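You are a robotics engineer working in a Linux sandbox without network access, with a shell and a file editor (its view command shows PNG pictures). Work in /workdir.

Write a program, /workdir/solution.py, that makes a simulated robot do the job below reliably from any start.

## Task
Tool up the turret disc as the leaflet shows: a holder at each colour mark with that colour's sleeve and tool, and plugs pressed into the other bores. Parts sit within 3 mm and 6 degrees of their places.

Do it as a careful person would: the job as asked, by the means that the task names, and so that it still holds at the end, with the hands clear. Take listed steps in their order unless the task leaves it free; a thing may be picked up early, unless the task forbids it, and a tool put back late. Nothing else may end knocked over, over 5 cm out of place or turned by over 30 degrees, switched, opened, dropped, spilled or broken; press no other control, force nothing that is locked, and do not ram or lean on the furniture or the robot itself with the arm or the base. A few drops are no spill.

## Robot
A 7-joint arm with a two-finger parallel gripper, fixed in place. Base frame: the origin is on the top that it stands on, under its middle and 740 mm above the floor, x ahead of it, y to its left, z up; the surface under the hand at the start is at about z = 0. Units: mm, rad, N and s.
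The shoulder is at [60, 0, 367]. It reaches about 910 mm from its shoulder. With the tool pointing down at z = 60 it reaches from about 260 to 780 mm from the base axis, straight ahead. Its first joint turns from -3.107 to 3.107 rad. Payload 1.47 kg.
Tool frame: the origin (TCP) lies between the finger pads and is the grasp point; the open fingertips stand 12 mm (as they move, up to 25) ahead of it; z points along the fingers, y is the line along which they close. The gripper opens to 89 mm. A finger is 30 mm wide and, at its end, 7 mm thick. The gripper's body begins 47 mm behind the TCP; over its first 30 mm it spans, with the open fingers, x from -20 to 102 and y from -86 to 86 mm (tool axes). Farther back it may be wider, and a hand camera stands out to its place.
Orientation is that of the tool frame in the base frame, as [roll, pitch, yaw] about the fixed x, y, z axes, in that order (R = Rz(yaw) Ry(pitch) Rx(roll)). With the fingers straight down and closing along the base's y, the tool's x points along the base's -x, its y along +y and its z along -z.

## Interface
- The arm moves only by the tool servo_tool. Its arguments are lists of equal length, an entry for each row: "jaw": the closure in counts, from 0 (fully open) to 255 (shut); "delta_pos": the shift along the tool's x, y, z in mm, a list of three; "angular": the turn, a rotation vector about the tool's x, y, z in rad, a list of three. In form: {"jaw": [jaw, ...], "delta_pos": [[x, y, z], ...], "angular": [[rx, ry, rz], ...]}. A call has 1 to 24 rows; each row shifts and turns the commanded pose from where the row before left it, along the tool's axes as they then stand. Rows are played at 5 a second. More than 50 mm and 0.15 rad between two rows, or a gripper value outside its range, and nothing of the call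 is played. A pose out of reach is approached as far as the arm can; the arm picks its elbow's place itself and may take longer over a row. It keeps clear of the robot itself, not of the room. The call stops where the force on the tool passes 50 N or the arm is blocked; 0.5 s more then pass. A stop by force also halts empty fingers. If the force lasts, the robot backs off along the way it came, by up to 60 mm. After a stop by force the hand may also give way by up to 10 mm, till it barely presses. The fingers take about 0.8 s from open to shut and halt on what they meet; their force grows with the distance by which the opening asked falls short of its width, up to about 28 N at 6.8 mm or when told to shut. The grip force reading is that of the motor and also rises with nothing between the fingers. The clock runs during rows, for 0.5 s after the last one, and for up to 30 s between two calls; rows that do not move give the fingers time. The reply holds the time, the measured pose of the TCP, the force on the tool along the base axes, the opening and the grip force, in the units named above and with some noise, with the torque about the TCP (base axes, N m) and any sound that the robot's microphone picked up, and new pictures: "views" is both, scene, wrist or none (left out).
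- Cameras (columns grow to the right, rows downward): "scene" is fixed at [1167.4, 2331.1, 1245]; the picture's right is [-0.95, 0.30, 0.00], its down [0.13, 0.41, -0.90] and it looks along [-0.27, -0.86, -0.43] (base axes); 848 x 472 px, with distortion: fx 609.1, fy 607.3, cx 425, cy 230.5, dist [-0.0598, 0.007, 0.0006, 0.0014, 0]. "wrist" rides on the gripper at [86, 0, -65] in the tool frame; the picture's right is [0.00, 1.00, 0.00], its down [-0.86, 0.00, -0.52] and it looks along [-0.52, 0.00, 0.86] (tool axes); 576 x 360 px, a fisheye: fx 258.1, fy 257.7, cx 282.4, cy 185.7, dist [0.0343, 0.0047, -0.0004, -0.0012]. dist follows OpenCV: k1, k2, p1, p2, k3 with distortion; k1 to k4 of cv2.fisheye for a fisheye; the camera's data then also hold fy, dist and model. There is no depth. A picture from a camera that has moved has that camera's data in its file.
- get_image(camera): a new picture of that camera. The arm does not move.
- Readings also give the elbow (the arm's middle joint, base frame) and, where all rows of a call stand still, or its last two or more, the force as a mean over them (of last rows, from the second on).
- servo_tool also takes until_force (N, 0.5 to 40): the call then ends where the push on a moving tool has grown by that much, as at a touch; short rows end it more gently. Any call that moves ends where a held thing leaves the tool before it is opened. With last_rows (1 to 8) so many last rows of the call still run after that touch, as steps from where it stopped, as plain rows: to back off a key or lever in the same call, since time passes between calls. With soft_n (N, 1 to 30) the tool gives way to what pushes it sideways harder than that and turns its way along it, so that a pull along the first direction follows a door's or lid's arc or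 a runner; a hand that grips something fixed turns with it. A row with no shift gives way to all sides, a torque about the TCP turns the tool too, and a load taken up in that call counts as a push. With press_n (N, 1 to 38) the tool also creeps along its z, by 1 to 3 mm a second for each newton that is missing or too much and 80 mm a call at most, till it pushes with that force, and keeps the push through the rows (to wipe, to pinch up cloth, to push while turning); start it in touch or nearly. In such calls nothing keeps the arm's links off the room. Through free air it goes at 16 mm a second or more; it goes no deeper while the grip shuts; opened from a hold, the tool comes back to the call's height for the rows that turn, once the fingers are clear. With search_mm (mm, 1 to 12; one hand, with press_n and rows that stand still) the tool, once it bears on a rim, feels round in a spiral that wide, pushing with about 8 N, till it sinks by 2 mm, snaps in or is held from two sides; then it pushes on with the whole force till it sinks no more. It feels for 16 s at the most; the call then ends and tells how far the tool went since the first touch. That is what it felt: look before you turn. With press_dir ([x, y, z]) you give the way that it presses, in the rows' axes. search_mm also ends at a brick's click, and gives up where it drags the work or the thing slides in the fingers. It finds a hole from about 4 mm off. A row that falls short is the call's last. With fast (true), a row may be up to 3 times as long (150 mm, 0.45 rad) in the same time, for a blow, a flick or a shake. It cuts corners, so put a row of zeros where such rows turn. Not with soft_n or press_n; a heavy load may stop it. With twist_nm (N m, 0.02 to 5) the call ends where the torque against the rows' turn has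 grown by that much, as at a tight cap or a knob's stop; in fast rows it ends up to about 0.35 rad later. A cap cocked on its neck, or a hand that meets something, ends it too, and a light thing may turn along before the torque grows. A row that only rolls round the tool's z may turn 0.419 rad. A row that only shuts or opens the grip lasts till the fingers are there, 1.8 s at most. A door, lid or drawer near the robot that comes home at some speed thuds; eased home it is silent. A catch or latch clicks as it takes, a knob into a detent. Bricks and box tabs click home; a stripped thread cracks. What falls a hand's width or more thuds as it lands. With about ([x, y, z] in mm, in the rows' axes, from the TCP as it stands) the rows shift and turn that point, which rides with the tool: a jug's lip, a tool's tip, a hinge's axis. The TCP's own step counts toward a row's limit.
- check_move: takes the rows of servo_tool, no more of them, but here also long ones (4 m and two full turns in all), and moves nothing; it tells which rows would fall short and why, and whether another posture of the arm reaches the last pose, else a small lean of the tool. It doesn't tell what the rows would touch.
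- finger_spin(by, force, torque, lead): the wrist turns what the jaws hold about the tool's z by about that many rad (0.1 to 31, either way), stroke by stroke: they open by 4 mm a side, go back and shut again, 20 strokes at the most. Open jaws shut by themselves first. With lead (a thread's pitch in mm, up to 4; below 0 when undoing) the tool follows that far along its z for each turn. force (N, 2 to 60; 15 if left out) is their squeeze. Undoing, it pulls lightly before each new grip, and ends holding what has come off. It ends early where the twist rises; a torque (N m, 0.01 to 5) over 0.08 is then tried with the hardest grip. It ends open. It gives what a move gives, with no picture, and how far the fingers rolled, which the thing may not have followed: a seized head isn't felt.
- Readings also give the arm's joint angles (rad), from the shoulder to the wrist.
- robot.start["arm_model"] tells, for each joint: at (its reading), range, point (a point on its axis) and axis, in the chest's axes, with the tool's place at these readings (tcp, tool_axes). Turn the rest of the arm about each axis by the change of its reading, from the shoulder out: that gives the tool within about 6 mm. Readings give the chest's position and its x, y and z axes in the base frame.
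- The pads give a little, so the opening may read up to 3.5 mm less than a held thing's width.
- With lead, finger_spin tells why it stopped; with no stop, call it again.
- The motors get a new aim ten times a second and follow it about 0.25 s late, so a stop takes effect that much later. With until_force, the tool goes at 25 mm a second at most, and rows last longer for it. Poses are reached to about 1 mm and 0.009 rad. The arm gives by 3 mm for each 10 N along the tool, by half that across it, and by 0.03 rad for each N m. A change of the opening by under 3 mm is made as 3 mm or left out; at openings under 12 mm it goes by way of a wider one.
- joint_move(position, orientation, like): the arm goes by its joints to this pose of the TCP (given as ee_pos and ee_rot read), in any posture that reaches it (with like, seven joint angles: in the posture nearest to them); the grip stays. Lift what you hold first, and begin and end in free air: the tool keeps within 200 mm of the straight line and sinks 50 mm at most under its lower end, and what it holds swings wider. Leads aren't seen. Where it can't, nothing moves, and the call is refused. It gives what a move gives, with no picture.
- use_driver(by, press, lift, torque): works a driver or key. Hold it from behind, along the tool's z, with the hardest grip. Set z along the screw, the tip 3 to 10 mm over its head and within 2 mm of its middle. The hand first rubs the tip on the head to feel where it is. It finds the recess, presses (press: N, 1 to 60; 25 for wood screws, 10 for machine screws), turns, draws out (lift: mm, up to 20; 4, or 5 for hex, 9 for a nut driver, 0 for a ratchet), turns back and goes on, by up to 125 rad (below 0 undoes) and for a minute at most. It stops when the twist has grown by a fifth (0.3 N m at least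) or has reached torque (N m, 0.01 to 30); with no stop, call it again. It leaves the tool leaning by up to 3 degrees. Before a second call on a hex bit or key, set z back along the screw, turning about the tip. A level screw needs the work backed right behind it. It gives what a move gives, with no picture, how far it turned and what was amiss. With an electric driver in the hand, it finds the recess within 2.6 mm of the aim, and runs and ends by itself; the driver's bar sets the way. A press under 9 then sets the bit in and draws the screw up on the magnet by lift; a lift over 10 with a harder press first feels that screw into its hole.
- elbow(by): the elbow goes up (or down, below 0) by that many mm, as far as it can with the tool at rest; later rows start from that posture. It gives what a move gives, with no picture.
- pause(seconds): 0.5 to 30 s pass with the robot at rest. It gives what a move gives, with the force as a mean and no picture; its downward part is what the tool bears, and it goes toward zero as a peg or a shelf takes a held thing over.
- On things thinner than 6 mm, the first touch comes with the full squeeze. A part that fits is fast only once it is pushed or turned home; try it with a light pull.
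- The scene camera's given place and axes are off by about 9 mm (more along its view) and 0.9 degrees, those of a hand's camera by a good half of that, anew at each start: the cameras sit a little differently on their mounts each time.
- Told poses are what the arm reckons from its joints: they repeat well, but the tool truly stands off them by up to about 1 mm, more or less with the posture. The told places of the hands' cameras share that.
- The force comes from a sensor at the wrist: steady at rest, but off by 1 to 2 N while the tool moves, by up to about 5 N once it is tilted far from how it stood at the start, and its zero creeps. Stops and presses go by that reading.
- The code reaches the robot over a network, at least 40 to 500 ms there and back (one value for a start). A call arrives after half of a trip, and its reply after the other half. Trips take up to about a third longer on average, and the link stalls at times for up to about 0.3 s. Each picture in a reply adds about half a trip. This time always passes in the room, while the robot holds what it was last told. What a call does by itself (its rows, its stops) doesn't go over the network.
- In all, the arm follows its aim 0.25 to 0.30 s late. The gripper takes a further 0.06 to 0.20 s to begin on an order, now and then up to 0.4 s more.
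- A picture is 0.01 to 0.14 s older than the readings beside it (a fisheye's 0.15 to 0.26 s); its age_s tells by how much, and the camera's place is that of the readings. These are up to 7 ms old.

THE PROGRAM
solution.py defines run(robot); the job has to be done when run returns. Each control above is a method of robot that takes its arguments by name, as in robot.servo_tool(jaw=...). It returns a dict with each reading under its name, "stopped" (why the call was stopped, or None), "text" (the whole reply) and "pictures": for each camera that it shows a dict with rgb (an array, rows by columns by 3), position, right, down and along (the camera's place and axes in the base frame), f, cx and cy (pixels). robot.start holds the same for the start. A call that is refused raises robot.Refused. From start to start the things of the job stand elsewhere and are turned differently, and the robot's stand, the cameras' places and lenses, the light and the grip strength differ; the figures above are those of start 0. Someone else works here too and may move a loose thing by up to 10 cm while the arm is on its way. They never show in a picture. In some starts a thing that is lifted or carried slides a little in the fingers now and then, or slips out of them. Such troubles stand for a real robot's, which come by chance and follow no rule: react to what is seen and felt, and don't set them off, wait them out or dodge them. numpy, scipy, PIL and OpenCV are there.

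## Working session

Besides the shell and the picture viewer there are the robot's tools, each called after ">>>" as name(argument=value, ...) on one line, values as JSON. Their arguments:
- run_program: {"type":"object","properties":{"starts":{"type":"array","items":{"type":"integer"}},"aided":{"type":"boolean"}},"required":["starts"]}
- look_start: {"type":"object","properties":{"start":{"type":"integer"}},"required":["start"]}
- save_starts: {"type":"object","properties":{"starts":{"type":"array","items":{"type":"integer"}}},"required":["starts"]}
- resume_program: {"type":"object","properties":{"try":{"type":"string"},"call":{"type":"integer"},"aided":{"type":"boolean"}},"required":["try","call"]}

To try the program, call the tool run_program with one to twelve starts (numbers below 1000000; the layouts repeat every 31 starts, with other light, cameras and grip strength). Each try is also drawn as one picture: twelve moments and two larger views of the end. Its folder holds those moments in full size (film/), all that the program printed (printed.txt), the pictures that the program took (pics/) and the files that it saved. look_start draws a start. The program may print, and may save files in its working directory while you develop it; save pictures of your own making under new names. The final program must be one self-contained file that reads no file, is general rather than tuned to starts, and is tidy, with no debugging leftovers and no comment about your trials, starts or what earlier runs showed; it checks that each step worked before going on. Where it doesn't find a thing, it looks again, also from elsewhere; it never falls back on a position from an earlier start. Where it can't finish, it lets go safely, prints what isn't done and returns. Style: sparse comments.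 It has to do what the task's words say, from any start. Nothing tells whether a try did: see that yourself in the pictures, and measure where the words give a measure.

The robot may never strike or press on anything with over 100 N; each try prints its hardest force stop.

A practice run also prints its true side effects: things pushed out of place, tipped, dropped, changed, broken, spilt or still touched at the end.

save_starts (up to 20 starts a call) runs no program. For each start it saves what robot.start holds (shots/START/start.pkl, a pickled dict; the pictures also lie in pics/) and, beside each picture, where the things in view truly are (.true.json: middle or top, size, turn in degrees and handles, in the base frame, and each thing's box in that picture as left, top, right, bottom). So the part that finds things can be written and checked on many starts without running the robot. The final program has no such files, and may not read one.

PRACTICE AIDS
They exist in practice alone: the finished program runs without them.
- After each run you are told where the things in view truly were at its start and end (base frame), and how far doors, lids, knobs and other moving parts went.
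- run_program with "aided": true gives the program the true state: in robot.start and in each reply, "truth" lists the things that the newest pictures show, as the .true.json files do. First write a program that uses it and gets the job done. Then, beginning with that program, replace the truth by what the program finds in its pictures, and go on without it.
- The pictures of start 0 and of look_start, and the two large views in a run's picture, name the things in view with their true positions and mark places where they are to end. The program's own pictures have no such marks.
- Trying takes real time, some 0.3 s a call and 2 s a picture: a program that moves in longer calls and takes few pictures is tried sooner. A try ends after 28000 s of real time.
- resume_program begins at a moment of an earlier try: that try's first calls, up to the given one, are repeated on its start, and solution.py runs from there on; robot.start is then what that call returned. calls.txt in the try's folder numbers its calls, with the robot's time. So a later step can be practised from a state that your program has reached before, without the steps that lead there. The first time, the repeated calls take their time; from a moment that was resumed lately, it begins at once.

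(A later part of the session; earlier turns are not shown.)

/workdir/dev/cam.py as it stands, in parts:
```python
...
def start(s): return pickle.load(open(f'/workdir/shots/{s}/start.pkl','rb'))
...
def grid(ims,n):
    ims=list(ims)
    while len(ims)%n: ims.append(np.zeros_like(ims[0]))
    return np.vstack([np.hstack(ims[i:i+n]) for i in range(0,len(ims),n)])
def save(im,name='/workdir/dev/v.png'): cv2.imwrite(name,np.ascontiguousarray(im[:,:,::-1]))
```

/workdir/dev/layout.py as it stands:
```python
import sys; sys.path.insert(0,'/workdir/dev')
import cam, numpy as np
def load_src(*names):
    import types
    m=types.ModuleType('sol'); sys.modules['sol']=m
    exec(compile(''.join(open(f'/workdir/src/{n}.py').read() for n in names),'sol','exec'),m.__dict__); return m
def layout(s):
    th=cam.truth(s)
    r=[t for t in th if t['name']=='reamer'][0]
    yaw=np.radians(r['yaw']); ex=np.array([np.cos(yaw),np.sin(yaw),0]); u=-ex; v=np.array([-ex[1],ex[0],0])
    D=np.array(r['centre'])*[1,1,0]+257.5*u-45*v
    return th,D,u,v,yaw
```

```bash
cd /workdir && cat dev/base.py dev/cam.py dev/fit0.py
```

```text
import numpy as np, cv2, pickle, json, time
from scipy.spatial.transform import Rotation as Rot

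def unit(v):
    v=np.asarray(v,float); return v/np.linalg.norm(v)
def down(yaw):
    c,s=np.cos(yaw),np.sin(yaw)
    return np.array([[c,s,0],[s,-c,0],[0,0,-1.]])
class Arm:
    def __init__(s,robot):
        s.r=robot; s.jaw=0; s.log=[]; s.take(robot.start)
    def take(s,o):
        s.o=o; s.p=np.array(o['ee_pos'],float); s.R=Rot.from_euler('xyz',o['ee_rot']).as_matrix()
        if o.get('pictures'): s.log.append({k:v for k,v in o.items()})
        return o
    def rows(s,p,R,step=45,turn=0.14):
        rv=Rot.from_matrix(s.R.T@R).as_rotvec()
        n=int(max(1,np.ceil(np.linalg.norm(p-s.p)/step),np.ceil(np.linalg.norm(rv)/turn)))
        d=(np.asarray(p,float)-s.p)/n
        dp=[(s.R@Rot.from_rotvec(rv*i/n).as_matrix()).T@d for i in range(n)]
        return dict(jaw=[s.jaw]*n,delta_pos=[list(map(float,x)) for x in dp],angular=[list(map(float,rv/n))]*n)
    def go(s,p,R=None,views='none',step=45,**kw):
        R=s.R if R is None else R
        p=np.asarray(p,float)
        rows=s.rows(p,R,step)
        while len(rows['jaw'])>24:
            s.take(s.r.servo_tool(**{k:v[:24] for k,v in rows.items()},views='none',**kw))
            rows={k:v[24:] for k,v in rows.items()}
        o=s.take(s.r.servo_tool(**rows,views=views,**kw))
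        if o['stopped']: print('STOP',o['stopped'])
        return o
    def dump(s):
        pickle.dump(s.log,open('log.pkl','wb'))

def cam_pose(target, along, dist, right):
    z=unit(along); y=unit(right); y=unit(y-z*(y@z)); dn=np.cross(z,y)
    Rc=np.column_stack([y,dn,z])
    T=np.column_stack([[0,1,0],unit([-0.856,0,-0.517]),unit([-0.517,0,0.856])])
    R=Rc@T.T
    return np.array(target)-z*dist-R@np.array([86,0,-65.]),R

def rodrigues(w,t):
    K=np.array([[0,-w[2],w[1]],[w[2],0,-w[0]],[-w[1],w[0],0]])
    return np.eye(3)+np.sin(t)[:,None,None]*K+(1-np.cos(t))[:,None,None]*(K@K)
class Kin:
    def __init__(s,start):
        m=start['arm_model']; c=np.array(start['chest position'])
        s.at=np.array(m['at']); s.lo,s.hi=np.array(m['range']).T
        s.pt=np.array(m['point'])+c; s.ax=np.array([unit(a) for a in m['axis']])
        s.tcp=np.array(m['tcp'])+c; s.R0=Rot.from_matrix(np.array(m['tool_axes']).T).as_matrix()
    def fk(s,q):
        q=np.atleast_2d(q); n=len(q); R=np.tile(np.eye(3),(n,1,1)); t=np.zeros((n,3)); P=[];A=[]
        for i in range(7):
            P.append(R@s.pt[i]+t); A.append(R@s.ax[i])
            R=R@rodrigues(s.ax[i],q[:,i]-s.at[i]); t=P[-1]-R@s.pt[i]
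        return R@s.tcp+t,R@s.R0,np.stack(P,1),np.stack(A,1)
    def ik(s,p,R,q,it=60,pull=0.1):
        q=np.array(np.atleast_2d(q),float)
        for k in range(it):
            t,Rq,P,A=s.fk(q)
            e=np.concatenate([(p-t)/300,Rot.from_matrix(R@Rq.transpose(0,2,1)).as_rotvec()],1)
            J=np.concatenate([np.cross(A,t[:,None]-P)/300,A],2).transpose(0,2,1)
            Ji=J.transpose(0,2,1)@np.linalg.inv(J@J.transpose(0,2,1)+1e-4*np.eye(6))
            g=np.zeros_like(q); g[:,2]=-q[:,2]*pull*(k<it-8)
            d=(Ji@(e-(J@g[...,None])[...,0])[...,None])[...,0]+g
            d*=np.minimum(1,0.4/np.maximum(np.abs(d).max(1,keepdims=True),1e-9))
            q=np.clip(q+d,s.lo+0.03,s.hi-0.03)
        return q,np.linalg.norm(e,axis=1)
def seed(p,R):
    j1=np.arctan2(p[1],p[0]-60); yaw=np.arctan2(R[1,0],R[0,0])
    return np.array([j1,0,0,2.2,0,1.0,(j1-yaw+np.pi)%(2*np.pi)-np.pi])
def jm(a,k,p,R,q0=None):
    p=np.array(p,float)
    q,e=k.ik(p,R,seed(p,R) if q0 is None else q0)
    t=a.o['time']
    o=a.take(a.r.joint_move(position=list(map(float,p)),orientation=list(map(float,Rot.from_matrix(R).as_euler('xyz'))),like=list(map(float,q[0]))))
    print('jm',p.round(),e.round(3),q[0].round(2),np.round(o['joint angles'],2),o['stopped'],np.round(a.p-p,1),round(o['time']-t,1))
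    return o
def snap(a,cam='wrist'):
    return a.take(a.r.servo_tool(jaw=[a.jaw]*2,delta_pos=[[0,0,0]]*2,angular=[[0,0,0]]*2,views=cam))
import numpy as np, cv2, pickle, json
def axes(c): return np.array([c['right'],c['down'],c['along']],float)
def project(c,P):
    q=(np.asarray(P,float)-c['position'])@axes(c).T
    x,y,z=q[...,0],q[...,1],q[...,2]
    k=c['dist']
    if c['model']=='fisheye':
        r=np.hypot(x,y); t=np.arctan2(r,z); t2=t*t
        s=t*(1+t2*(k[0]+t2*(k[1]+t2*(k[2]+t2*k[3]))))/np.maximum(r,1e-9)
        u,v=x*s,y*s
    else:
        x,y=x/z,y/z; r2=x*x+y*y; g=1+r2*(k[0]+r2*(k[1]+r2*k[4]))
        u=x*g+2*k[2]*x*y+k[3]*(r2+2*x*x); v=y*g+k[2]*(r2+2*y*y)+2*k[3]*x*y
    return np.stack([c['f']*u+c['cx'],c['fy']*v+c['cy']],-1)
def ray(c,uv):
    uv=np.asarray(uv,float); sh=uv.shape[:-1]
    K=np.array([[c['f'],0,c['cx']],[0,c['fy'],c['cy']],[0,0,1]])
    if c['model']=='fisheye':
        x=(uv[...,0]-c['cx'])/c['f']; y=(uv[...,1]-c['cy'])/c['fy']; r=np.hypot(x,y); t=r.copy(); k=c['dist']
        for _ in range(8):
            t2=t*t; t=r/(1+t2*(k[0]+t2*(k[1]+t2*(k[2]+t2*k[3]))))
        s=np.sin(t)/np.maximum(r,1e-9); d=np.stack([x*s,y*s,np.cos(t)],-1)
    else:
        n=cv2.undistortPoints(uv.reshape(-1,1,2),K,np.array(c['dist'],float)).reshape(sh+(2,))
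        d=np.concatenate([n,np.ones(sh+(1,))],-1); d/=np.linalg.norm(d,axis=-1,keepdims=True)
    return d@axes(c)
def onplane(c,uv,z):
    d=ray(c,uv); t=(z-c['position'][2])/d[...,2]
    return c['position']+d*t[...,None]
def ortho(c,centre,z,half,res,yaw=0):
    n=int(2*half/res); g=(np.arange(n)-n/2+.5)*res
    U,V=np.meshgrid(g,-g); cs,sn=np.cos(yaw),np.sin(yaw)
    P=np.stack([centre[0]+cs*U-sn*V,centre[1]+sn*U+cs*V,np.full_like(U,z)],-1)
    uv=project(c,P).astype(np.float32)
    return cv2.remap(c['rgb'],uv[...,0],uv[...,1],cv2.INTER_LINEAR)
def start(s): return pickle.load(open(f'/workdir/shots/{s}/start.pkl','rb'))
def truth(s):
    th={}
    for n in ['scene','wrist']:
        for e in json.load(open(f'/workdir/shots/{s}/pics/000_{n}.true.json'))['things']:
            th[(e['name'],tuple(e['centre']))]=e
    return list(th.values())
def grid(ims,n):
    ims=list(ims)
    while len(ims)%n: ims.append(np.zeros_like(ims[0]))
    return np.vstack([np.hstack(ims[i:i+n]) for i in range(0,len(ims),n)])
def save(im,name='/workdir/dev/v.png'): cv2.imwrite(name,np.ascontiguousarray(im[:,:,::-1]))
import sys; sys.path.insert(0,'/workdir/dev')
from cam import *
from scipy.spatial.transform import Rotation as Rot
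from scipy.optimize import least_squares
from scipy.ndimage import map_coordinates, gaussian_filter
def corr(c,x):
    A=axes(c); c=dict(c); c['position']=c['position']+x[:3]@A
    B=Rot.from_rotvec(x[3:6]).as_matrix().T@A
    c['right'],c['down'],c['along']=B
    return c
def circle(cen,r,n=32):
    t=np.arange(n)*2*np.pi/n
    return np.asarray(cen)+r*np.stack([np.cos(t),np.sin(t),0*t],-1)
def edges(im,uv,nrm,w):
    s=np.arange(-w,w+.01,.25)
    P=uv[:,None]+s[None,:,None]*nrm[:,None]
    v=np.stack([map_coordinates(im[...,k],[P[...,1],P[...,0]],order=1) for k in range(3)],-1)
    g=np.linalg.norm(v[:,4:]-v[:,:-4],axis=-1); s=s[2:-2]
    g=gaussian_filter(g,(0,1.5))
    i=np.clip(g.argmax(1),1,len(s)-2); r=np.arange(len(g))
    a,b,c=g[r,i-1],g[r,i],g[r,i+1]
    return s[i]+.25*np.clip(.5*(a-c)/np.minimum(a-2*b+c,-1e-6),-1,1),b
def model(y):
    cx,cy,z,th,Rb,rb,Rm,rm=y
    out=[]
    for k in range(8): out.append(((cx+Rb*np.cos(th-k*np.pi/4),cy+Rb*np.sin(th-k*np.pi/4),z),rb))
    for k in range(4): out.append(((cx+Rm*np.cos(th-k*np.pi/2),cy+Rm*np.sin(th-k*np.pi/2),z),rm))
    return out
if __name__=='__main__':
    L=pickle.load(open('/workdir/runs/006_start25/log.pkl','rb'))[1:]
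    C=[o['pictures']['wrist'] for o in L]
    def tri(obs):
        A=np.zeros((3,3));b=np.zeros(3)
        for i,uv in obs:
            d=ray(C[i],np.array(uv,float)); M=np.eye(3)-np.outer(d,d); A+=M; b+=M@C[i]['position']
        return np.linalg.solve(A,b)
    red=tri([(0,(328,104)),(6,(232,9)),(7,(410,120)),(8,(274,153)),(12,(273,197))]); blue=tri([(0,(287,141)),(6,(152,109)),(7,(317,156)),(8,(195,83)),(12,(271,42))])
    print(red,blue); cen=(red+blue)/2
    p=np.r_[np.zeros(6),cen,np.arctan2(*(red-blue)[1::-1]),80,10,np.linalg.norm(red-blue)/2,8]
    use=[0,5,6,7,8,9,10,11,12]
    for w in [7,6,4,3,2.5,2.5]:
        obs=[]
        for i in use:
            c=corr(C[i],p); im=gaussian_filter(c['rgb'].astype(float),(.6,.6,0))
            for k,(ce,r) in enumerate(model(p[6:])):
                uv=project(c,circle(ce,r)); t=np.roll(uv,-1,0)-np.roll(uv,1,0); n=np.stack([t[:,1],-t[:,0]],-1); n/=np.linalg.norm(n,axis=1)[:,None]
                if uv.min()<8 or uv[:,0].max()>568 or uv[:,1].max()>240: continue
                d,g=edges(im,uv,n,w); obs.append((i,k,uv+d[:,None]*n,n,g))
        def res(p):
            m=model(p[6:]); cs={i:corr(C[i],p) for i in use}
            return np.concatenate([((project(cs[i],circle(*m[k]))-uv)*n).sum(1)*(g>6) for i,k,uv,n,g in obs])
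        r=least_squares(res,p,loss='soft_l1',f_scale=.4,x_scale=[1,1,1,.005,.005,.005,1,1,1,.01,1,1,1,1]); p=r.x
        print(p.round(4),np.median(abs(r.fun)))
    pickle.dump(p,open('/workdir/dev/p25.pkl','wb'))
    ims=[]
    for i in [7,12,8]:
        ims.append(ortho(corr(C[i],p),p[6:8],p[8],150,.5,p[9]-np.pi/2))
    for im in ims:
        for x in range(0,600,40): cv2.line(im,(x+20,0),(x+20,600),(0,150,0),1); cv2.line(im,(0,x+20),(600,x+20),(0,150,0),1)
    save(grid(ims,3))
```

View /workdir/start0/pics/000_wrist.png

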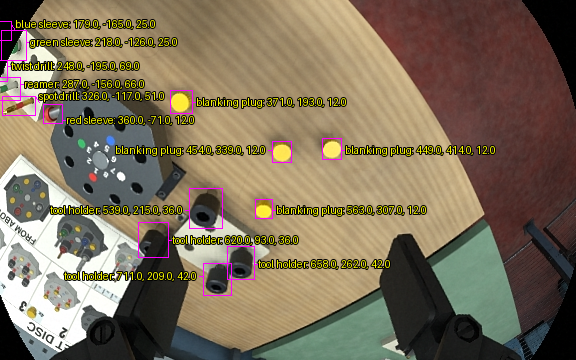

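View /workdir/dev/wrist_all0.png

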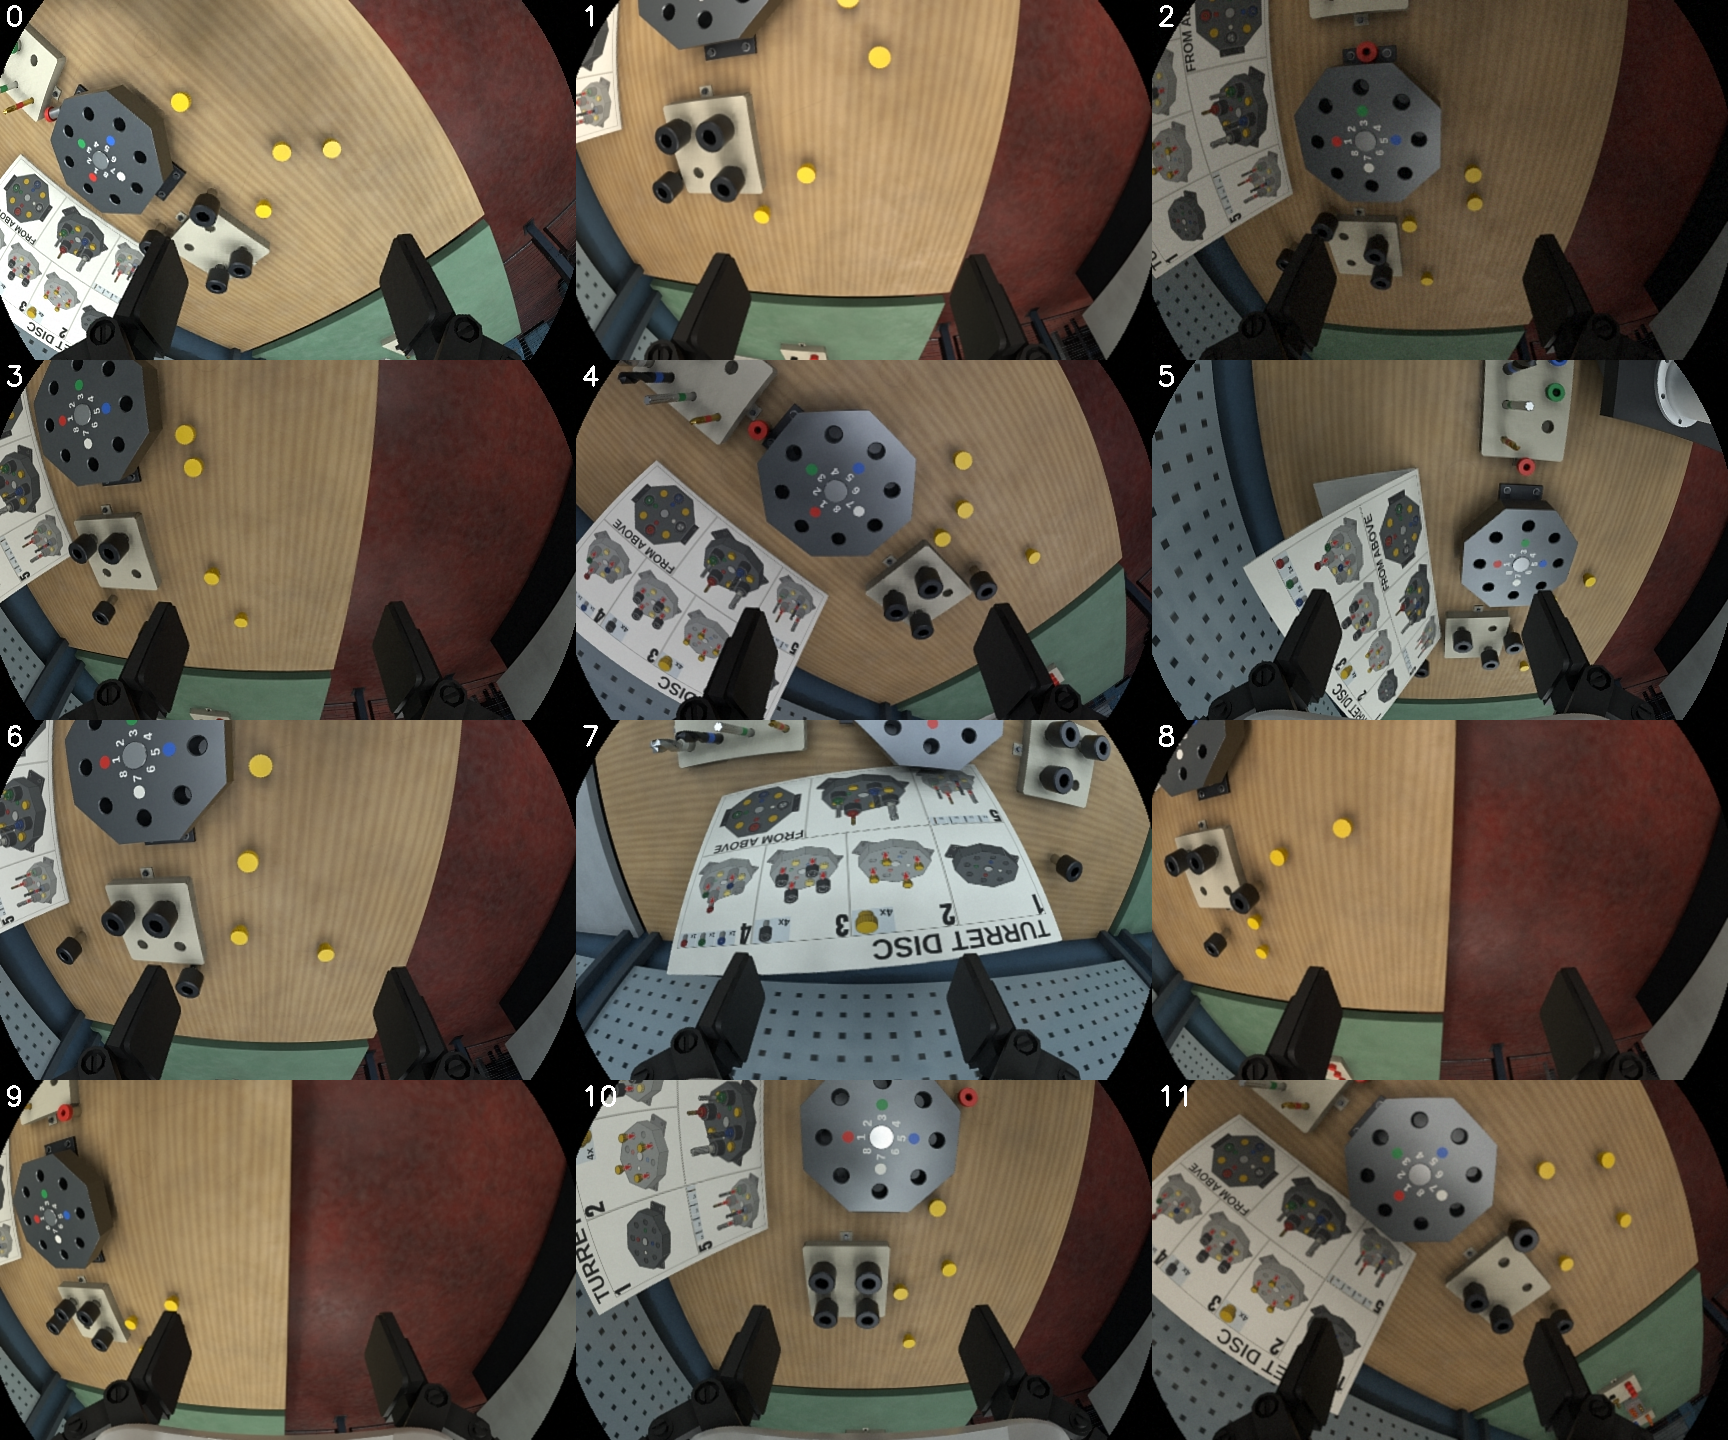

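```bash
cd /workdir && cat dev/f1.txt dev/f2.txt dev/tight.py; ls runs; python3 -c "
import json
d=json.load(open('shots/0/pics/000_wrist.true.json'))
print(d.keys())
for t in d['things']: print(t)
"
```

```text
[  6.4   6.4   7.8  -8.   -6.    3.5 -24. ] [-0.51  0.36 -0.45  2.69 -2.8  -0.25  2.28] 2.5
[  6.4   6.4   7.8   8.    6.    3.5 156. ] [-0.89  0.34  0.19  2.7   2.73 -0.26  0.12] 1.4
[  6.3   6.3   6.3  -8.  -10.    3.5 -40. ] [-0.63  0.37 -0.39  2.67 -2.78 -0.28  2.48] 2.5
[  6.3   6.3   6.3   8.   10.    3.5 140. ] [-1.04  0.36  0.26  2.67  2.75 -0.28  0.3 ] 1.6
[  5.3   5.3   5.6  -4.   -6.    3.5 -16. ] [-1.08  0.07 -0.24  3.1  -1.37  0.04  0.33] 2.2
[  5.3   5.3   5.6   4.    6.    3.5 164. ] [-0.86  0.28  0.16  2.77  2.71 -0.17  0.  ] 1.6
[  5.2   5.2   7.4  -4.  -10.    3.5 -32. ] [-1.52  0.08  0.2   3.1  -1.26  0.07  0.5 ] 2.2
[  5.2   5.2   6.    4.   10.    3.5 148. ] [-0.97  0.3   0.22  2.75  2.72 -0.19  0.22] 1.6
[  4.7   4.7   4.7  -4.  -10.    3.5  -4. ] [-1.05  0.08 -0.24  3.08 -1.45  0.05  0.24] 2.1
[  4.7   4.7   4.7   4.   10.    3.5 176. ] [-0.77  0.28  0.12  2.78  2.69 -0.16 -0.15] 1.5
[  4.4   5.3   4.4 -12.    0.    3.5 -24. ] [-1.07  0.02  0.04  3.12 -0.6   0.22 -0.02] 1.8
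[  4.4   4.4   5.2 -12.  -10.    3.5 -48. ] [-0.98  0.05  0.01  3.09 -0.14  0.21 -0.  ] 1.6
[   5.5    5.5    5.7   -4.   -10.     3.5 -116. ] [-2.48  0.15 -0.03  2.94 -0.25  0.12 -0.24] 1.0
[ 5.5  5.5  5.7  4.  10.   3.5 64. ] [-2.6   0.44  0.26  2.45  2.74 -0.35  0.05] 1.5
[   5.1    5.1    5.6   -8.   -10.     3.5 -120. ] [-2.49  0.16  0.    2.89 -0.24  0.23 -0.16] 0.8
[   4.4    4.4    5.4    0.    -6.     3.5 -104. ] [-2.48  0.13  0.    3.01  0.   -0.01 -0.66] 1.3
[ 4.4  4.4  5.4  0.   6.   3.5 76. ] [-2.64  0.38  0.28  2.53  2.73 -0.26 -0.17] 1.6
[   3.9    4.9    3.9   -8.     0.     3.5 -104. ] [-2.53  0.14  0.    2.92 -0.45  0.21 -0.26] 1.0
[ 3.9  4.4  3.9  8.   0.   3.5 76. ] [-2.5   0.47  0.2   2.43  2.73 -0.4  -0.11] 1.5
[ 3.6  3.6  4.6  8.   6.   3.5 68. ] [-2.55  0.49  0.23  2.4   2.74 -0.42  0.  ] 1.5
[   3.3    3.3    4.1  -12.    -6.     3.5 -116. ] [-2.47  0.18  0.01  2.84 -0.29  0.32 -0.16] 0.6
[ 3.3  3.3  4.5 -4.  10.   3.5 92. ] [-2.57  0.35 -0.09  2.58 -2.68 -0.21 -1.57] 1.5
[  3.3   3.3   4.5   4.  -10.    3.5 -88. ] [-2.57  0.35 -0.09  2.58 -2.68 -0.21  1.57] 1.5
[   3.1    4.4    3.1  -12.   -10.     3.5 -132. ] [-2.48  0.19  0.    2.82 -0.11  0.34 -0.07] 0.5
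from layout import *
S=load_src('a_model','b_plan'); globals().update({k:v for k,v in vars(S).items() if not k.startswith('__')})
K={k.name:k for k in (PLUG,HOLDER)+SLEEVES+TOOLS}
s=int(sys.argv[1]); nm=sys.argv[2]; skip=sys.argv[3:] 
th,D,u,v,yaw=layout(s); pl=Planner(Kinematics(cam.start(s)))
parts=[Part(K[t['name']],np.array([*t['centre'][:2],t['foot_top_z'][0]])) for t in th if t['name'] in K and not t['tilt'] and t['name'] not in skip]
p=[q for q in parts if q.kind.name==nm][0]
sol=rack_solids(*(D-285*u+10*v)[:2],yaw,TOOL_RACK)+[x for q in parts if q is not p for x in q.solids()]
plate=[block(0,43,0,135.5,171,75,100,3),rod([60,0,0],UP,100,420,60,3)]
res=[]
pts=hand_points(34,4); pc=hand_points(34,14)
for lean in np.radians(np.arange(-64,65,4)):
    axis=np.array([np.sin(lean),0,-np.cos(lean)])
    for x in (-10,-6,0,6,10):
      for depth in (3.5,7):
        held=Part(p.kind,np.array([x,0,24.9-depth])-33*axis,axis)
        rolls=np.radians(np.arange(0,360,4)); P,R=hand_poses(held,p,rolls)
        r=clearance(placed(pc,P,R),sol+plate); k=r>-1
        if not k.any(): continue
        P,R=P[k],R[k]
        r0=clearance(placed(pts,P,R),sol+plate); r1=clearance(placed(pts,P+20*UP,R),sol+plate)
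        for i in np.flatnonzero(np.minimum(r0,r1)>-1): res.append((min(r0[i],r1[i]),r0[i],r1[i],np.degrees(lean),x,depth,np.degrees(np.arctan2(R[i,1,0],R[i,0,0])),P[i],R[i]))
res.sort(key=lambda r:-r[0]); res=res[:300]
q,c=pl.postures(np.array([r[7] for r in res]),np.array([r[8] for r in res]),sol)
seen=set()
for r,qq,cc in zip(res,q,c):
    key=(round(r[3]/8),round(r[6]/20),np.isfinite(cc))
    if key in seen: continue
    seen.add(key); print(np.round(r[:7],1),qq.round(2),round(cc,1))
    if len(seen)>11: break
002_start1
004_start7
005_start11
006_start25
007_start11
008_start11
009_start24
dict_keys(['time_s', 'things'])
{'name': 'tool holder', 'centre': [658.0, 262.0, 42.0], 'size': [44.0, 44.0, 72.0], 'yaw': -135.0, 'tilt': 0, 'foot_top_z': [6.0, 78.0], 'box': [227, 246, 254, 279]}
{'name': 'red sleeve', 'centre': [360.0, -71.0, 12.0], 'size': [28.0, 28.0, 38.0], 'yaw': 2.0, 'tilt': 84, 'foot_top_z': [-8.0, 32.0], 'box': [43, 104, 62, 123]}
{'name': 'spot drill', 'centre': [326.0, -117.0, 51.0], 'size': [10.0, 10.0, 89.0], 'yaw': -135.0, 'tilt': 0, 'foot_top_z': [6.0, 95.0], 'box': [2, 96, 35, 115]}
{'name': 'tool holder', 'centre': [539.0, 215.0, 36.0], 'size': [44.0, 44.0, 72.0], 'yaw': -2.0, 'tilt': 0, 'foot_top_z': [0.0, 72.0], 'box': [189, 188, 222, 228]}
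{'name': 'green sleeve', 'centre': [218.0, -126.0, 25.0], 'size': [28.0, 28.0, 38.0], 'yaw': -135.0, 'tilt': 0, 'foot_top_z': [6.0, 44.0], 'box': [1, 30, 26, 60]}
{'name': 'reamer', 'centre': [287.0, -156.0, 66.0], 'size': [12.0, 12.0, 120.0], 'yaw': -135.0, 'tilt': 0, 'foot_top_z': [6.0, 126.0], 'box': [-17, 77, 20, 100]}
{'name': 'tool holder', 'centre': [711.0, 209.0, 42.0], 'size': [44.0, 44.0, 72.0], 'yaw': -135.0, 'tilt': 0, 'foot_top_z': [6.0, 78.0], 'box': [203, 263, 231, 295]}
{'name': 'blue sleeve', 'centre': [179.0, -165.0, 25.0], 'size': [28.0, 28.0, 38.0], 'yaw': -135.0, 'tilt': 0, 'foot_top_z': [6.0, 44.0], 'box': [-2, 21, 11, 40]}
{'name': 'twist drill', 'centre': [248.0, -195.0, 69.0], 'size': [16.0, 16.0, 125.0], 'yaw': -135.0, 'tilt': 0, 'foot_top_z': [6.0, 131.0], 'box': [-13, 60, 7, 81]}
{'name': 'tool holder', 'centre': [620.0, 93.0, 36.0], 'size': [44.0, 44.0, 72.0], 'yaw': 85.0, 'tilt': 0, 'foot_top_z': [0.0, 72.0], 'box': [138, 222, 168, 257]}
{'name': 'core drill', 'centre': [209.0, -234.0, 61.0], 'size': [20.0, 20.0, 110.0], 'yaw': -135.0, 'tilt': 0, 'foot_top_z': [6.0, 116.0]}
{'name': 'blanking plug', 'centre': [449.0, 414.0, 12.0], 'size': [28.0, 28.0, 24.0], 'yaw': 5.0, 'tilt': 0, 'foot_top_z': [0.0, 24.0], 'box': [322, 138, 341, 159]}
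{'name': 'blanking plug', 'centre': [454.0, 339.0, 12.0], 'size': [28.0, 28.0, 24.0], 'yaw': 51.0, 'tilt': 0, 'foot_top_z': [0.0, 24.0], 'box': [272, 141, 291, 162]}
{'name': 'blanking plug', 'centre': [563.0, 307.0, 12.0], 'size': [28.0, 28.0, 24.0], 'yaw': -142.0, 'tilt': 0, 'foot_top_z': [0.0, 24.0], 'box': [255, 199, 272, 218]}
{'name': 'blanking plug', 'centre': [371.0, 193.0, 12.0], 'size': [28.0, 28.0, 24.0], 'yaw': -52.0, 'tilt': 0, 'foot_top_z': [0.0, 24.0], 'box': [170, 90, 192, 113]}
```

```bash
cd /workdir/dev && cat > m5.py <<'E'
from layout import *
import cv2
ims=[]
for s in range(31):
    th,D,u,v,yaw=layout(s); st=cam.start(s)
    J=np.array([60,0,0.])-D; e=np.array(st['ee_pos'])
    P=np.array([t['centre'] for t in th if t['name']!='leaflet' and t['size'][2]<200 and max(t['size'])<200])
    b=np.degrees(np.arctan2(P[:,1],P[:,0]-60)); r=np.hypot(P[:,1],P[:,0]-60)
    U=(P-D)@u; V=(P-D)@v
    lf=[t for t in th if t['name']=='leaflet']
    print(s,'J1 uv',round(J@u),round(J@v),'disc r,b',round(np.hypot(*J[:2])),round(np.degrees(np.arctan2(D[1],D[0]-60))),'ee',e.round(),'bear',b.min().round(),b.max().round(),'r',r.min().round(),r.max().round(),'u',U.min().round(),U.max().round(),'v',V.min().round(),V.max().round(), 'leaf',[(round((np.array(t['centre'])-D)@u),round((np.array(t['centre'])-D)@v),round(np.hypot(t['centre'][0]-60,t['centre'][1]))) for t in lf])
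    if s in (0,5,7,17): ims.append(st['pictures']['scene']['rgb'])
cam.save(cam.grid(ims,2))
E
python3 m5.py
```

```text
0 J1 uv -308 -226 disc r,b 382 9 ee [380. 339. 317.] bear -58.0 47.0 r 202.0 684.0 u -368.0 300.0 v -243.0 104.0 leaf []
1 J1 uv -190 -268 disc r,b 328 -55 ee [453. -94. 309.] bear -122.0 -11.0 r 261.0 645.0 u -368.0 390.0 v -206.0 139.0 leaf []
2 J1 uv -440 -168 disc r,b 471 -21 ee [456. -77. 329.] bear -71.0 0.0 r 174.0 817.0 u -368.0 358.0 v -168.0 228.0 leaf [(-86, 266, 559)]
3 J1 uv -290 -218 disc r,b 362 -37 ee [460.  54. 318.] bear -107.0 -3.0 r 193.0 768.0 u -368.0 442.0 v -185.0 121.0 leaf []
4 J1 uv -358 -176 disc r,b 399 19 ee [409. 166. 334.] bear -48.0 44.0 r 152.0 728.0 u -368.0 370.0 v -168.0 87.0 leaf [(-65, 287, 547)]
5 J1 uv -340 -218 disc r,b 403 -33 ee [ 232. -370.  355.] bear -96.0 -1.0 r 193.0 794.0 u -368.0 416.0 v -202.0 186.0 leaf [(71, 253, 624)]
6 J1 uv -290 -218 disc r,b 362 -37 ee [459. -58. 285.] bear -107.0 2.0 r 193.0 759.0 u -368.0 358.0 v -235.0 254.0 leaf []
7 J1 uv -250 -208 disc r,b 326 50 ee [456. 152. 357.] bear -26.0 89.0 r 186.0 719.0 u -368.0 426.0 v -200.0 243.0 leaf [(-108, 211, 443)]
8 J1 uv -190 -268 disc r,b 328 -55 ee [448. 118. 322.] bear -122.0 -3.0 r 260.0 703.0 u -368.0 458.0 v -250.0 89.0 leaf []
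9 J1 uv -340 -218 disc r,b 403 -33 ee [391. 178. 318.] bear -96.0 -4.0 r 193.0 726.0 u -368.0 370.0 v -179.0 164.0 leaf []
10 J1 uv -290 -218 disc r,b 362 -37 ee [ 418. -241.  341.] bear -107.0 -9.0 r 193.0 726.0 u -368.0 424.0 v -139.0 88.0 leaf [(-63, 270, 538)]
11 J1 uv -308 -226 disc r,b 382 9 ee [456.  78. 352.] bear -58.0 48.0 r 202.0 753.0 u -368.0 411.0 v -249.0 87.0 leaf [(-103, 225, 495)]
12 J1 uv -290 -218 disc r,b 362 -37 ee [454. -93. 314.] bear -107.0 0.0 r 193.0 767.0 u -368.0 430.0 v -220.0 88.0 leaf []
13 J1 uv -341 -268 disc r,b 433 -38 ee [ 437. -152.  294.] bear -95.0 -1.0 r 249.0 790.0 u -368.0 408.0 v -262.0 147.0 leaf [(-98, 195, 522)]
14 J1 uv -190 -268 disc r,b 328 -55 ee [ 109. -397.  373.] bear -122.0 -11.0 r 201.0 669.0 u -368.0 414.0 v -192.0 88.0 leaf [(-30, 229, 522)]
15 J1 uv -190 -268 disc r,b 328 -55 ee [456. -79. 333.] bear -122.0 -8.0 r 225.0 746.0 u -368.0 482.0 v -223.0 105.0 leaf []
16 J1 uv -190 -268 disc r,b 328 -55 ee [ 356. -324.  294.] bear -122.0 -10.0 r 261.0 671.0 u -368.0 370.0 v -170.0 117.0 leaf [(-44, 284, 571)]
17 J1 uv -258 -176 disc r,b 312 11 ee [515.   8. 358.] bear -72.0 47.0 r 153.0 656.0 u -368.0 368.0 v -192.0 200.0 leaf [(-36, 310, 534)]
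18 J1 uv -290 -268 disc r,b 395 -43 ee [445.  25. 359.] bear -104.0 -18.0 r 243.0 732.0 u -368.0 408.0 v -79.0 143.0 leaf []
19 J1 uv -190 -268 disc r,b 328 -55 ee [462.  30. 294.] bear -124.0 -10.0 r 246.0 691.0 u -406.0 434.0 v -204.0 185.0 leaf []
20 J1 uv -258 -176 disc r,b 312 11 ee [ 440. -144.  312.] bear -87.0 54.0 r 153.0 660.0 u -460.0 399.0 v -257.0 138.0 leaf [(-35, 291, 517)]
21 J1 uv -250 -208 disc r,b 326 50 ee [430. 317. 360.] bear -26.0 93.0 r 186.0 713.0 u -368.0 316.0 v -238.0 224.0 leaf [(42, 305, 591)]
22 J1 uv -358 -176 disc r,b 399 19 ee [438.  45. 353.] bear -48.0 44.0 r 167.0 714.0 u -368.0 349.0 v -160.0 162.0 leaf [(-89, 259, 511)]
23 J1 uv -307 -260 disc r,b 403 -85 ee [ 238. -338.  329.] bear -146.0 -50.0 r 236.0 701.0 u -366.0 312.0 v -210.0 87.0 leaf []
24 J1 uv -340 -218 disc r,b 403 -33 ee [481.  62. 358.] bear -96.0 -1.0 r 201.0 709.0 u -368.0 324.0 v -208.0 88.0 leaf []
25 J1 uv -258 -176 disc r,b 312 11 ee [400. 134. 355.] bear -74.0 54.0 r 153.0 617.0 u -368.0 300.0 v -255.0 154.0 leaf [(-57, 288, 505)]
26 J1 uv -290 -268 disc r,b 395 -43 ee [ 438. -151.  357.] bear -104.0 -5.0 r 243.0 689.0 u -368.0 330.0 v -219.0 88.0 leaf []
27 J1 uv -340 -268 disc r,b 433 -38 ee [462.  -2. 289.] bear -95.0 -4.0 r 243.0 785.0 u -368.0 366.0 v -224.0 142.0 leaf []
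28 J1 uv -250 -208 disc r,b 326 50 ee [272. 402. 306.] bear -26.0 83.0 r 186.0 739.0 u -368.0 468.0 v -165.0 149.0 leaf [(-59, 282, 526)]
29 J1 uv -190 -268 disc r,b 328 -55 ee [ 477. -240.  317.] bear -120.0 -8.0 r 236.0 616.0 u -368.0 368.0 v -191.0 155.0 leaf [(-53, 217, 504)]
30 J1 uv -190 -268 disc r,b 328 -55 ee [457.  74. 286.] bear -122.0 -15.0 r 261.0 635.0 u -368.0 408.0 v -166.0 88.0 leaf []
```

View /workdir/dev/v.png

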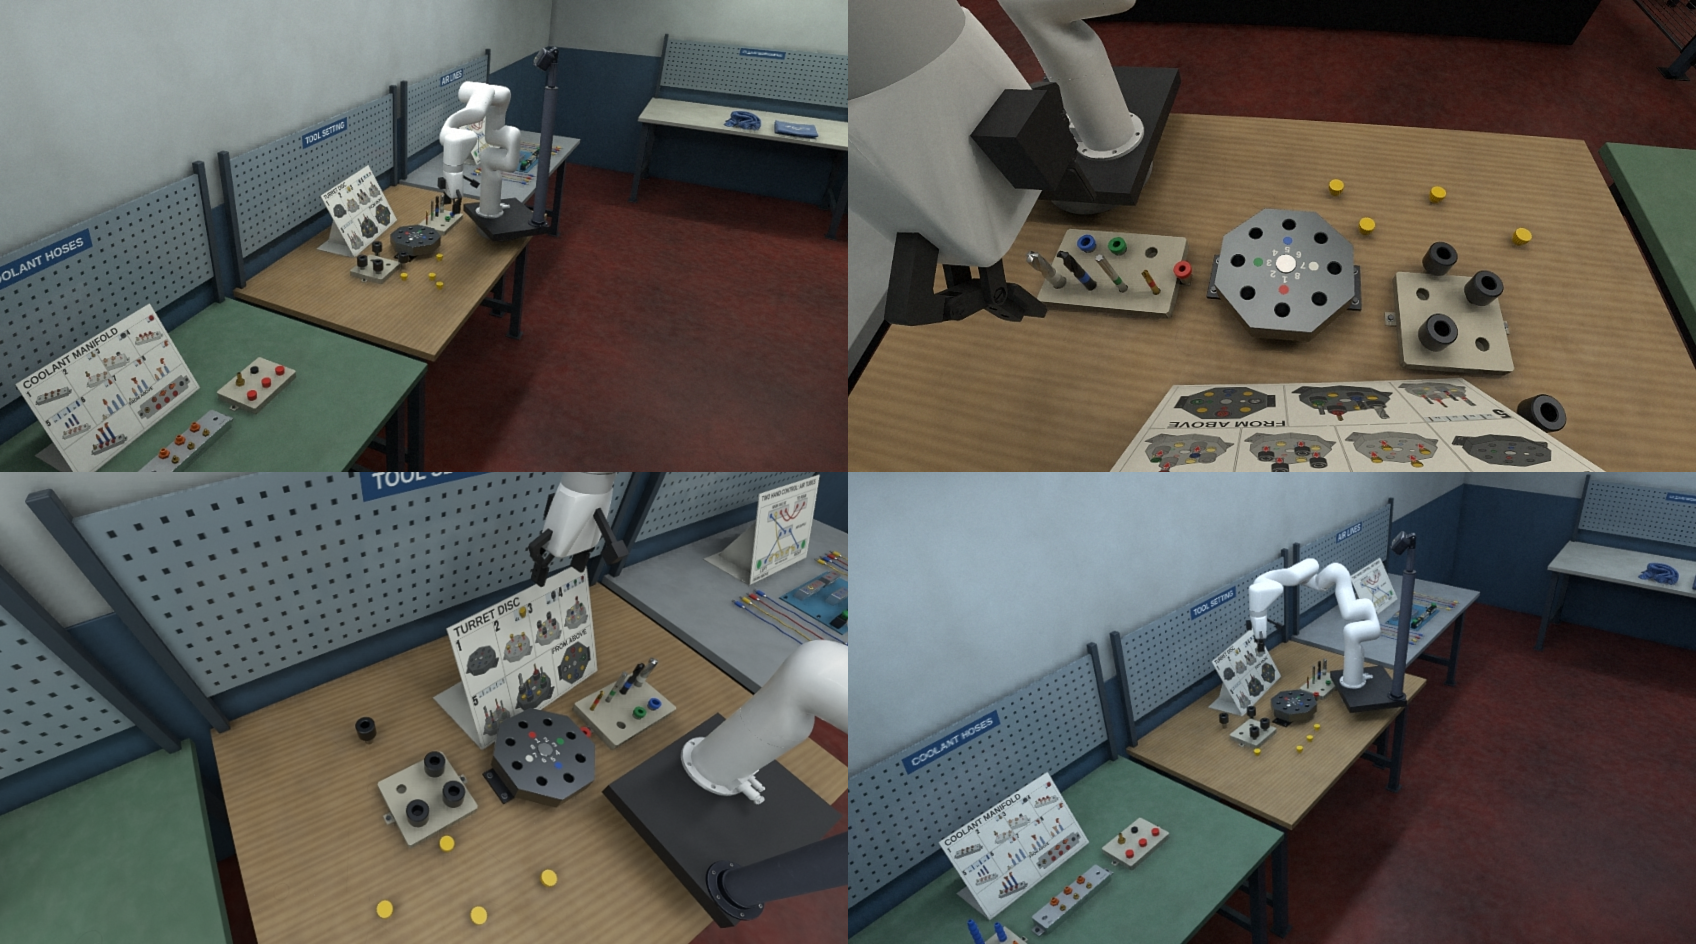

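```bash
cd /workdir && df -h . | tail -1; ls runs/008_start11 runs/008_start11/pics | head -30; cat runs/008_start11/pics/$(ls runs/008_start11/pics | grep json | tail -1); head -20 runs/008_start11/calls.txt; du -sh runs/*; sed -n 1,200p runs/009_start24/printed.txt | cut -c1-250 | head -40
```

```text
/dev/vda        252G  1.6G   80G   2% /
runs/008_start11:
calls.txt
film
film.png
log.pkl
pics
printed.txt
solution.py

runs/008_start11/pics:
000_scene.json
000_scene.png
000_wrist.json
000_wrist.png
017_wrist.json
017_wrist.png
019_wrist.json
019_wrist.png
020_wrist.json
020_wrist.png
024_wrist.json
024_wrist.png
028_scene.json
028_scene.png
028_wrist.json
028_wrist.png
033_wrist.json
033_wrist.png
049_wrist.json
049_wrist.png
{"position": [570.5, 35.0, 269.4], "right": [0.3461, -0.9382, -0.0013], "down": [-0.8026, -0.2967, 0.5176], "along": [-0.4859, -0.1781, -0.8556], "f": 258.1, "cx": 282.4, "cy": 185.7, "fy": 257.7, "dist": [0.0343, 0.0047, -0.0004, -0.0012], "model": "fisheye", "age_s": 0.242}1 3.8 s joint_move
2 5.8 s servo_tool
3 9.0 s servo_tool
4 10.4 s servo_tool
5 12.0 s servo_tool
6 13.5 s servo_tool
7 14.5 s servo_tool
8 17.1 s servo_tool
9 18.5 s servo_tool
10 19.7 s servo_tool
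11 21.3 s joint_move
12 23.0 s servo_tool
13 24.2 s servo_tool
14 25.8 s servo_tool
15 27.0 s servo_tool
16 29.1 s servo_tool
17 30.7 s servo_tool
18 32.5 s servo_tool
19 33.8 s servo_tool
20 34.9 s servo_tool
908K	runs/002_start1
16M	runs/004_start7
30M	runs/005_start11
22M	runs/006_start25
19M	runs/007_start11
57M	runs/008_start11
4.8M	runs/009_start24
jm [ 300. -200.  350.] [-0.33 -0.59 -0.3   2.48 -0.18  1.23  0.18] [-0.34 -0.59 -0.3   2.48 -0.18  1.23  0.17] None
jm [-100. -220.  200.] [-2.2  -0.48  0.    2.9   0.    0.73 -0.63] [-2.15 -0.48 -0.05  2.9  -0.04  0.73 -0.6 ] None
ymin z75 stops at [-100. -146.   75.] row 22 the arm would meet the robot's body 3.0 model room [-0.]
ymin z100 stops at [-100. -146.  100.] row 23 the arm would meet the robot's body 5.0 model room [-0.1]
ymin z50 stops at [-100. -150.   50.] row 20 the arm would meet the robot's body 3.0 model room [-3.]
ymin z35 stops at [-100. -153.   35.] row 19 the arm would meet the robot's body 4.0 model room [-3.5]
top stops at [-110. -110.  128.] row 22 the arm would meet the robot's body 5.0 model room [4.]
jm [-200. -130.  200.] [-2.41 -0.42 -0.3   2.84 -0.18  0.72  0.6 ] [-2.38 -0.42 -0.33  2.84 -0.2   0.72  0.61] None
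xmin z75 stops at [-152.  -80.   75.] row 22 the arm would meet the robot's body 4.0 model room [-2.]
jm [   0. -300.  300.] [-1.77 -0.55  0.    2.62  0.    1.07 -0.2 ] [-1.72 -0.55 -0.04  2.62 -0.03  1.06 -0.17] None
jm [280.   0. 250.] [ 0.   -0.89  0.    2.96  0.    1.07  0.  ] [ 0.   -0.89  0.    2.96  0.    1.07  0.  ] None
jm [220. 180. 200.] [ 0.84 -0.64  0.    2.99  0.    0.79  0.84] [ 0.82 -0.64  0.03  3.    0.02  0.78  0.84] None
xmax z75 stops at [155. 190.  75.] row 23 the arm would meet the robot's body 4.0 model room [0.8]
xmax z100 stops at [154. 190. 100.] row 24 the arm would meet the robot's body 5.0 model room [-0.1]
jm [ 80. 290. 200.] [ 1.5  -0.4   0.    2.84  0.    0.71 -0.07] [ 1.48 -0.4   0.03  2.84  0.02  0.7  -0.08] None
ymax z75 stops at [ 80. 233.  75.] row 22 the arm would meet the robot's body 5.0 model room [1.9]
jm [280.   0. 250.] [ 0.   -0.32  0.    2.58  0.    1.38  0.  ] [ 0.   -0.32 -0.    2.58  0.    1.38 -0.  ] None
jm [200.   0. 150.] [ 0.   -0.33  0.    2.95  0.    1.02  0.  ] [ 0.   -0.33 -0.    2.95 -0.    1.02 -0.  ] None
lean xmax z60 stops at [152.   0.  60.] row 19 the arm would meet the robot's body 3.0 model room [3.2]
lean xmax z35 stops at [154.   0.  35.] row 8 the arm would meet the robot's body 3.0 model room [16.4]
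jm [300.   0. 250.] [ 0.46 -0.17 -0.41  2.44  3.01 -0.85  0.11] [ 0.51 -0.18 -0.45  2.44  3.04 -0.85  0.13] None
camera vs column stops at [237.   0. 150.] row 7 the arm would meet the robot's body 4.0 model room [17.8]
camera vs plate stops at [250.   0.  25.] row 18 the arm would meet the robot's body 4.0 model room [8.2]
[[ 0.87758256  0.         -0.47942554]
 [ 0.         -1.          0.        ]
 [-0.47942554  0.         -0.87758256]]
```

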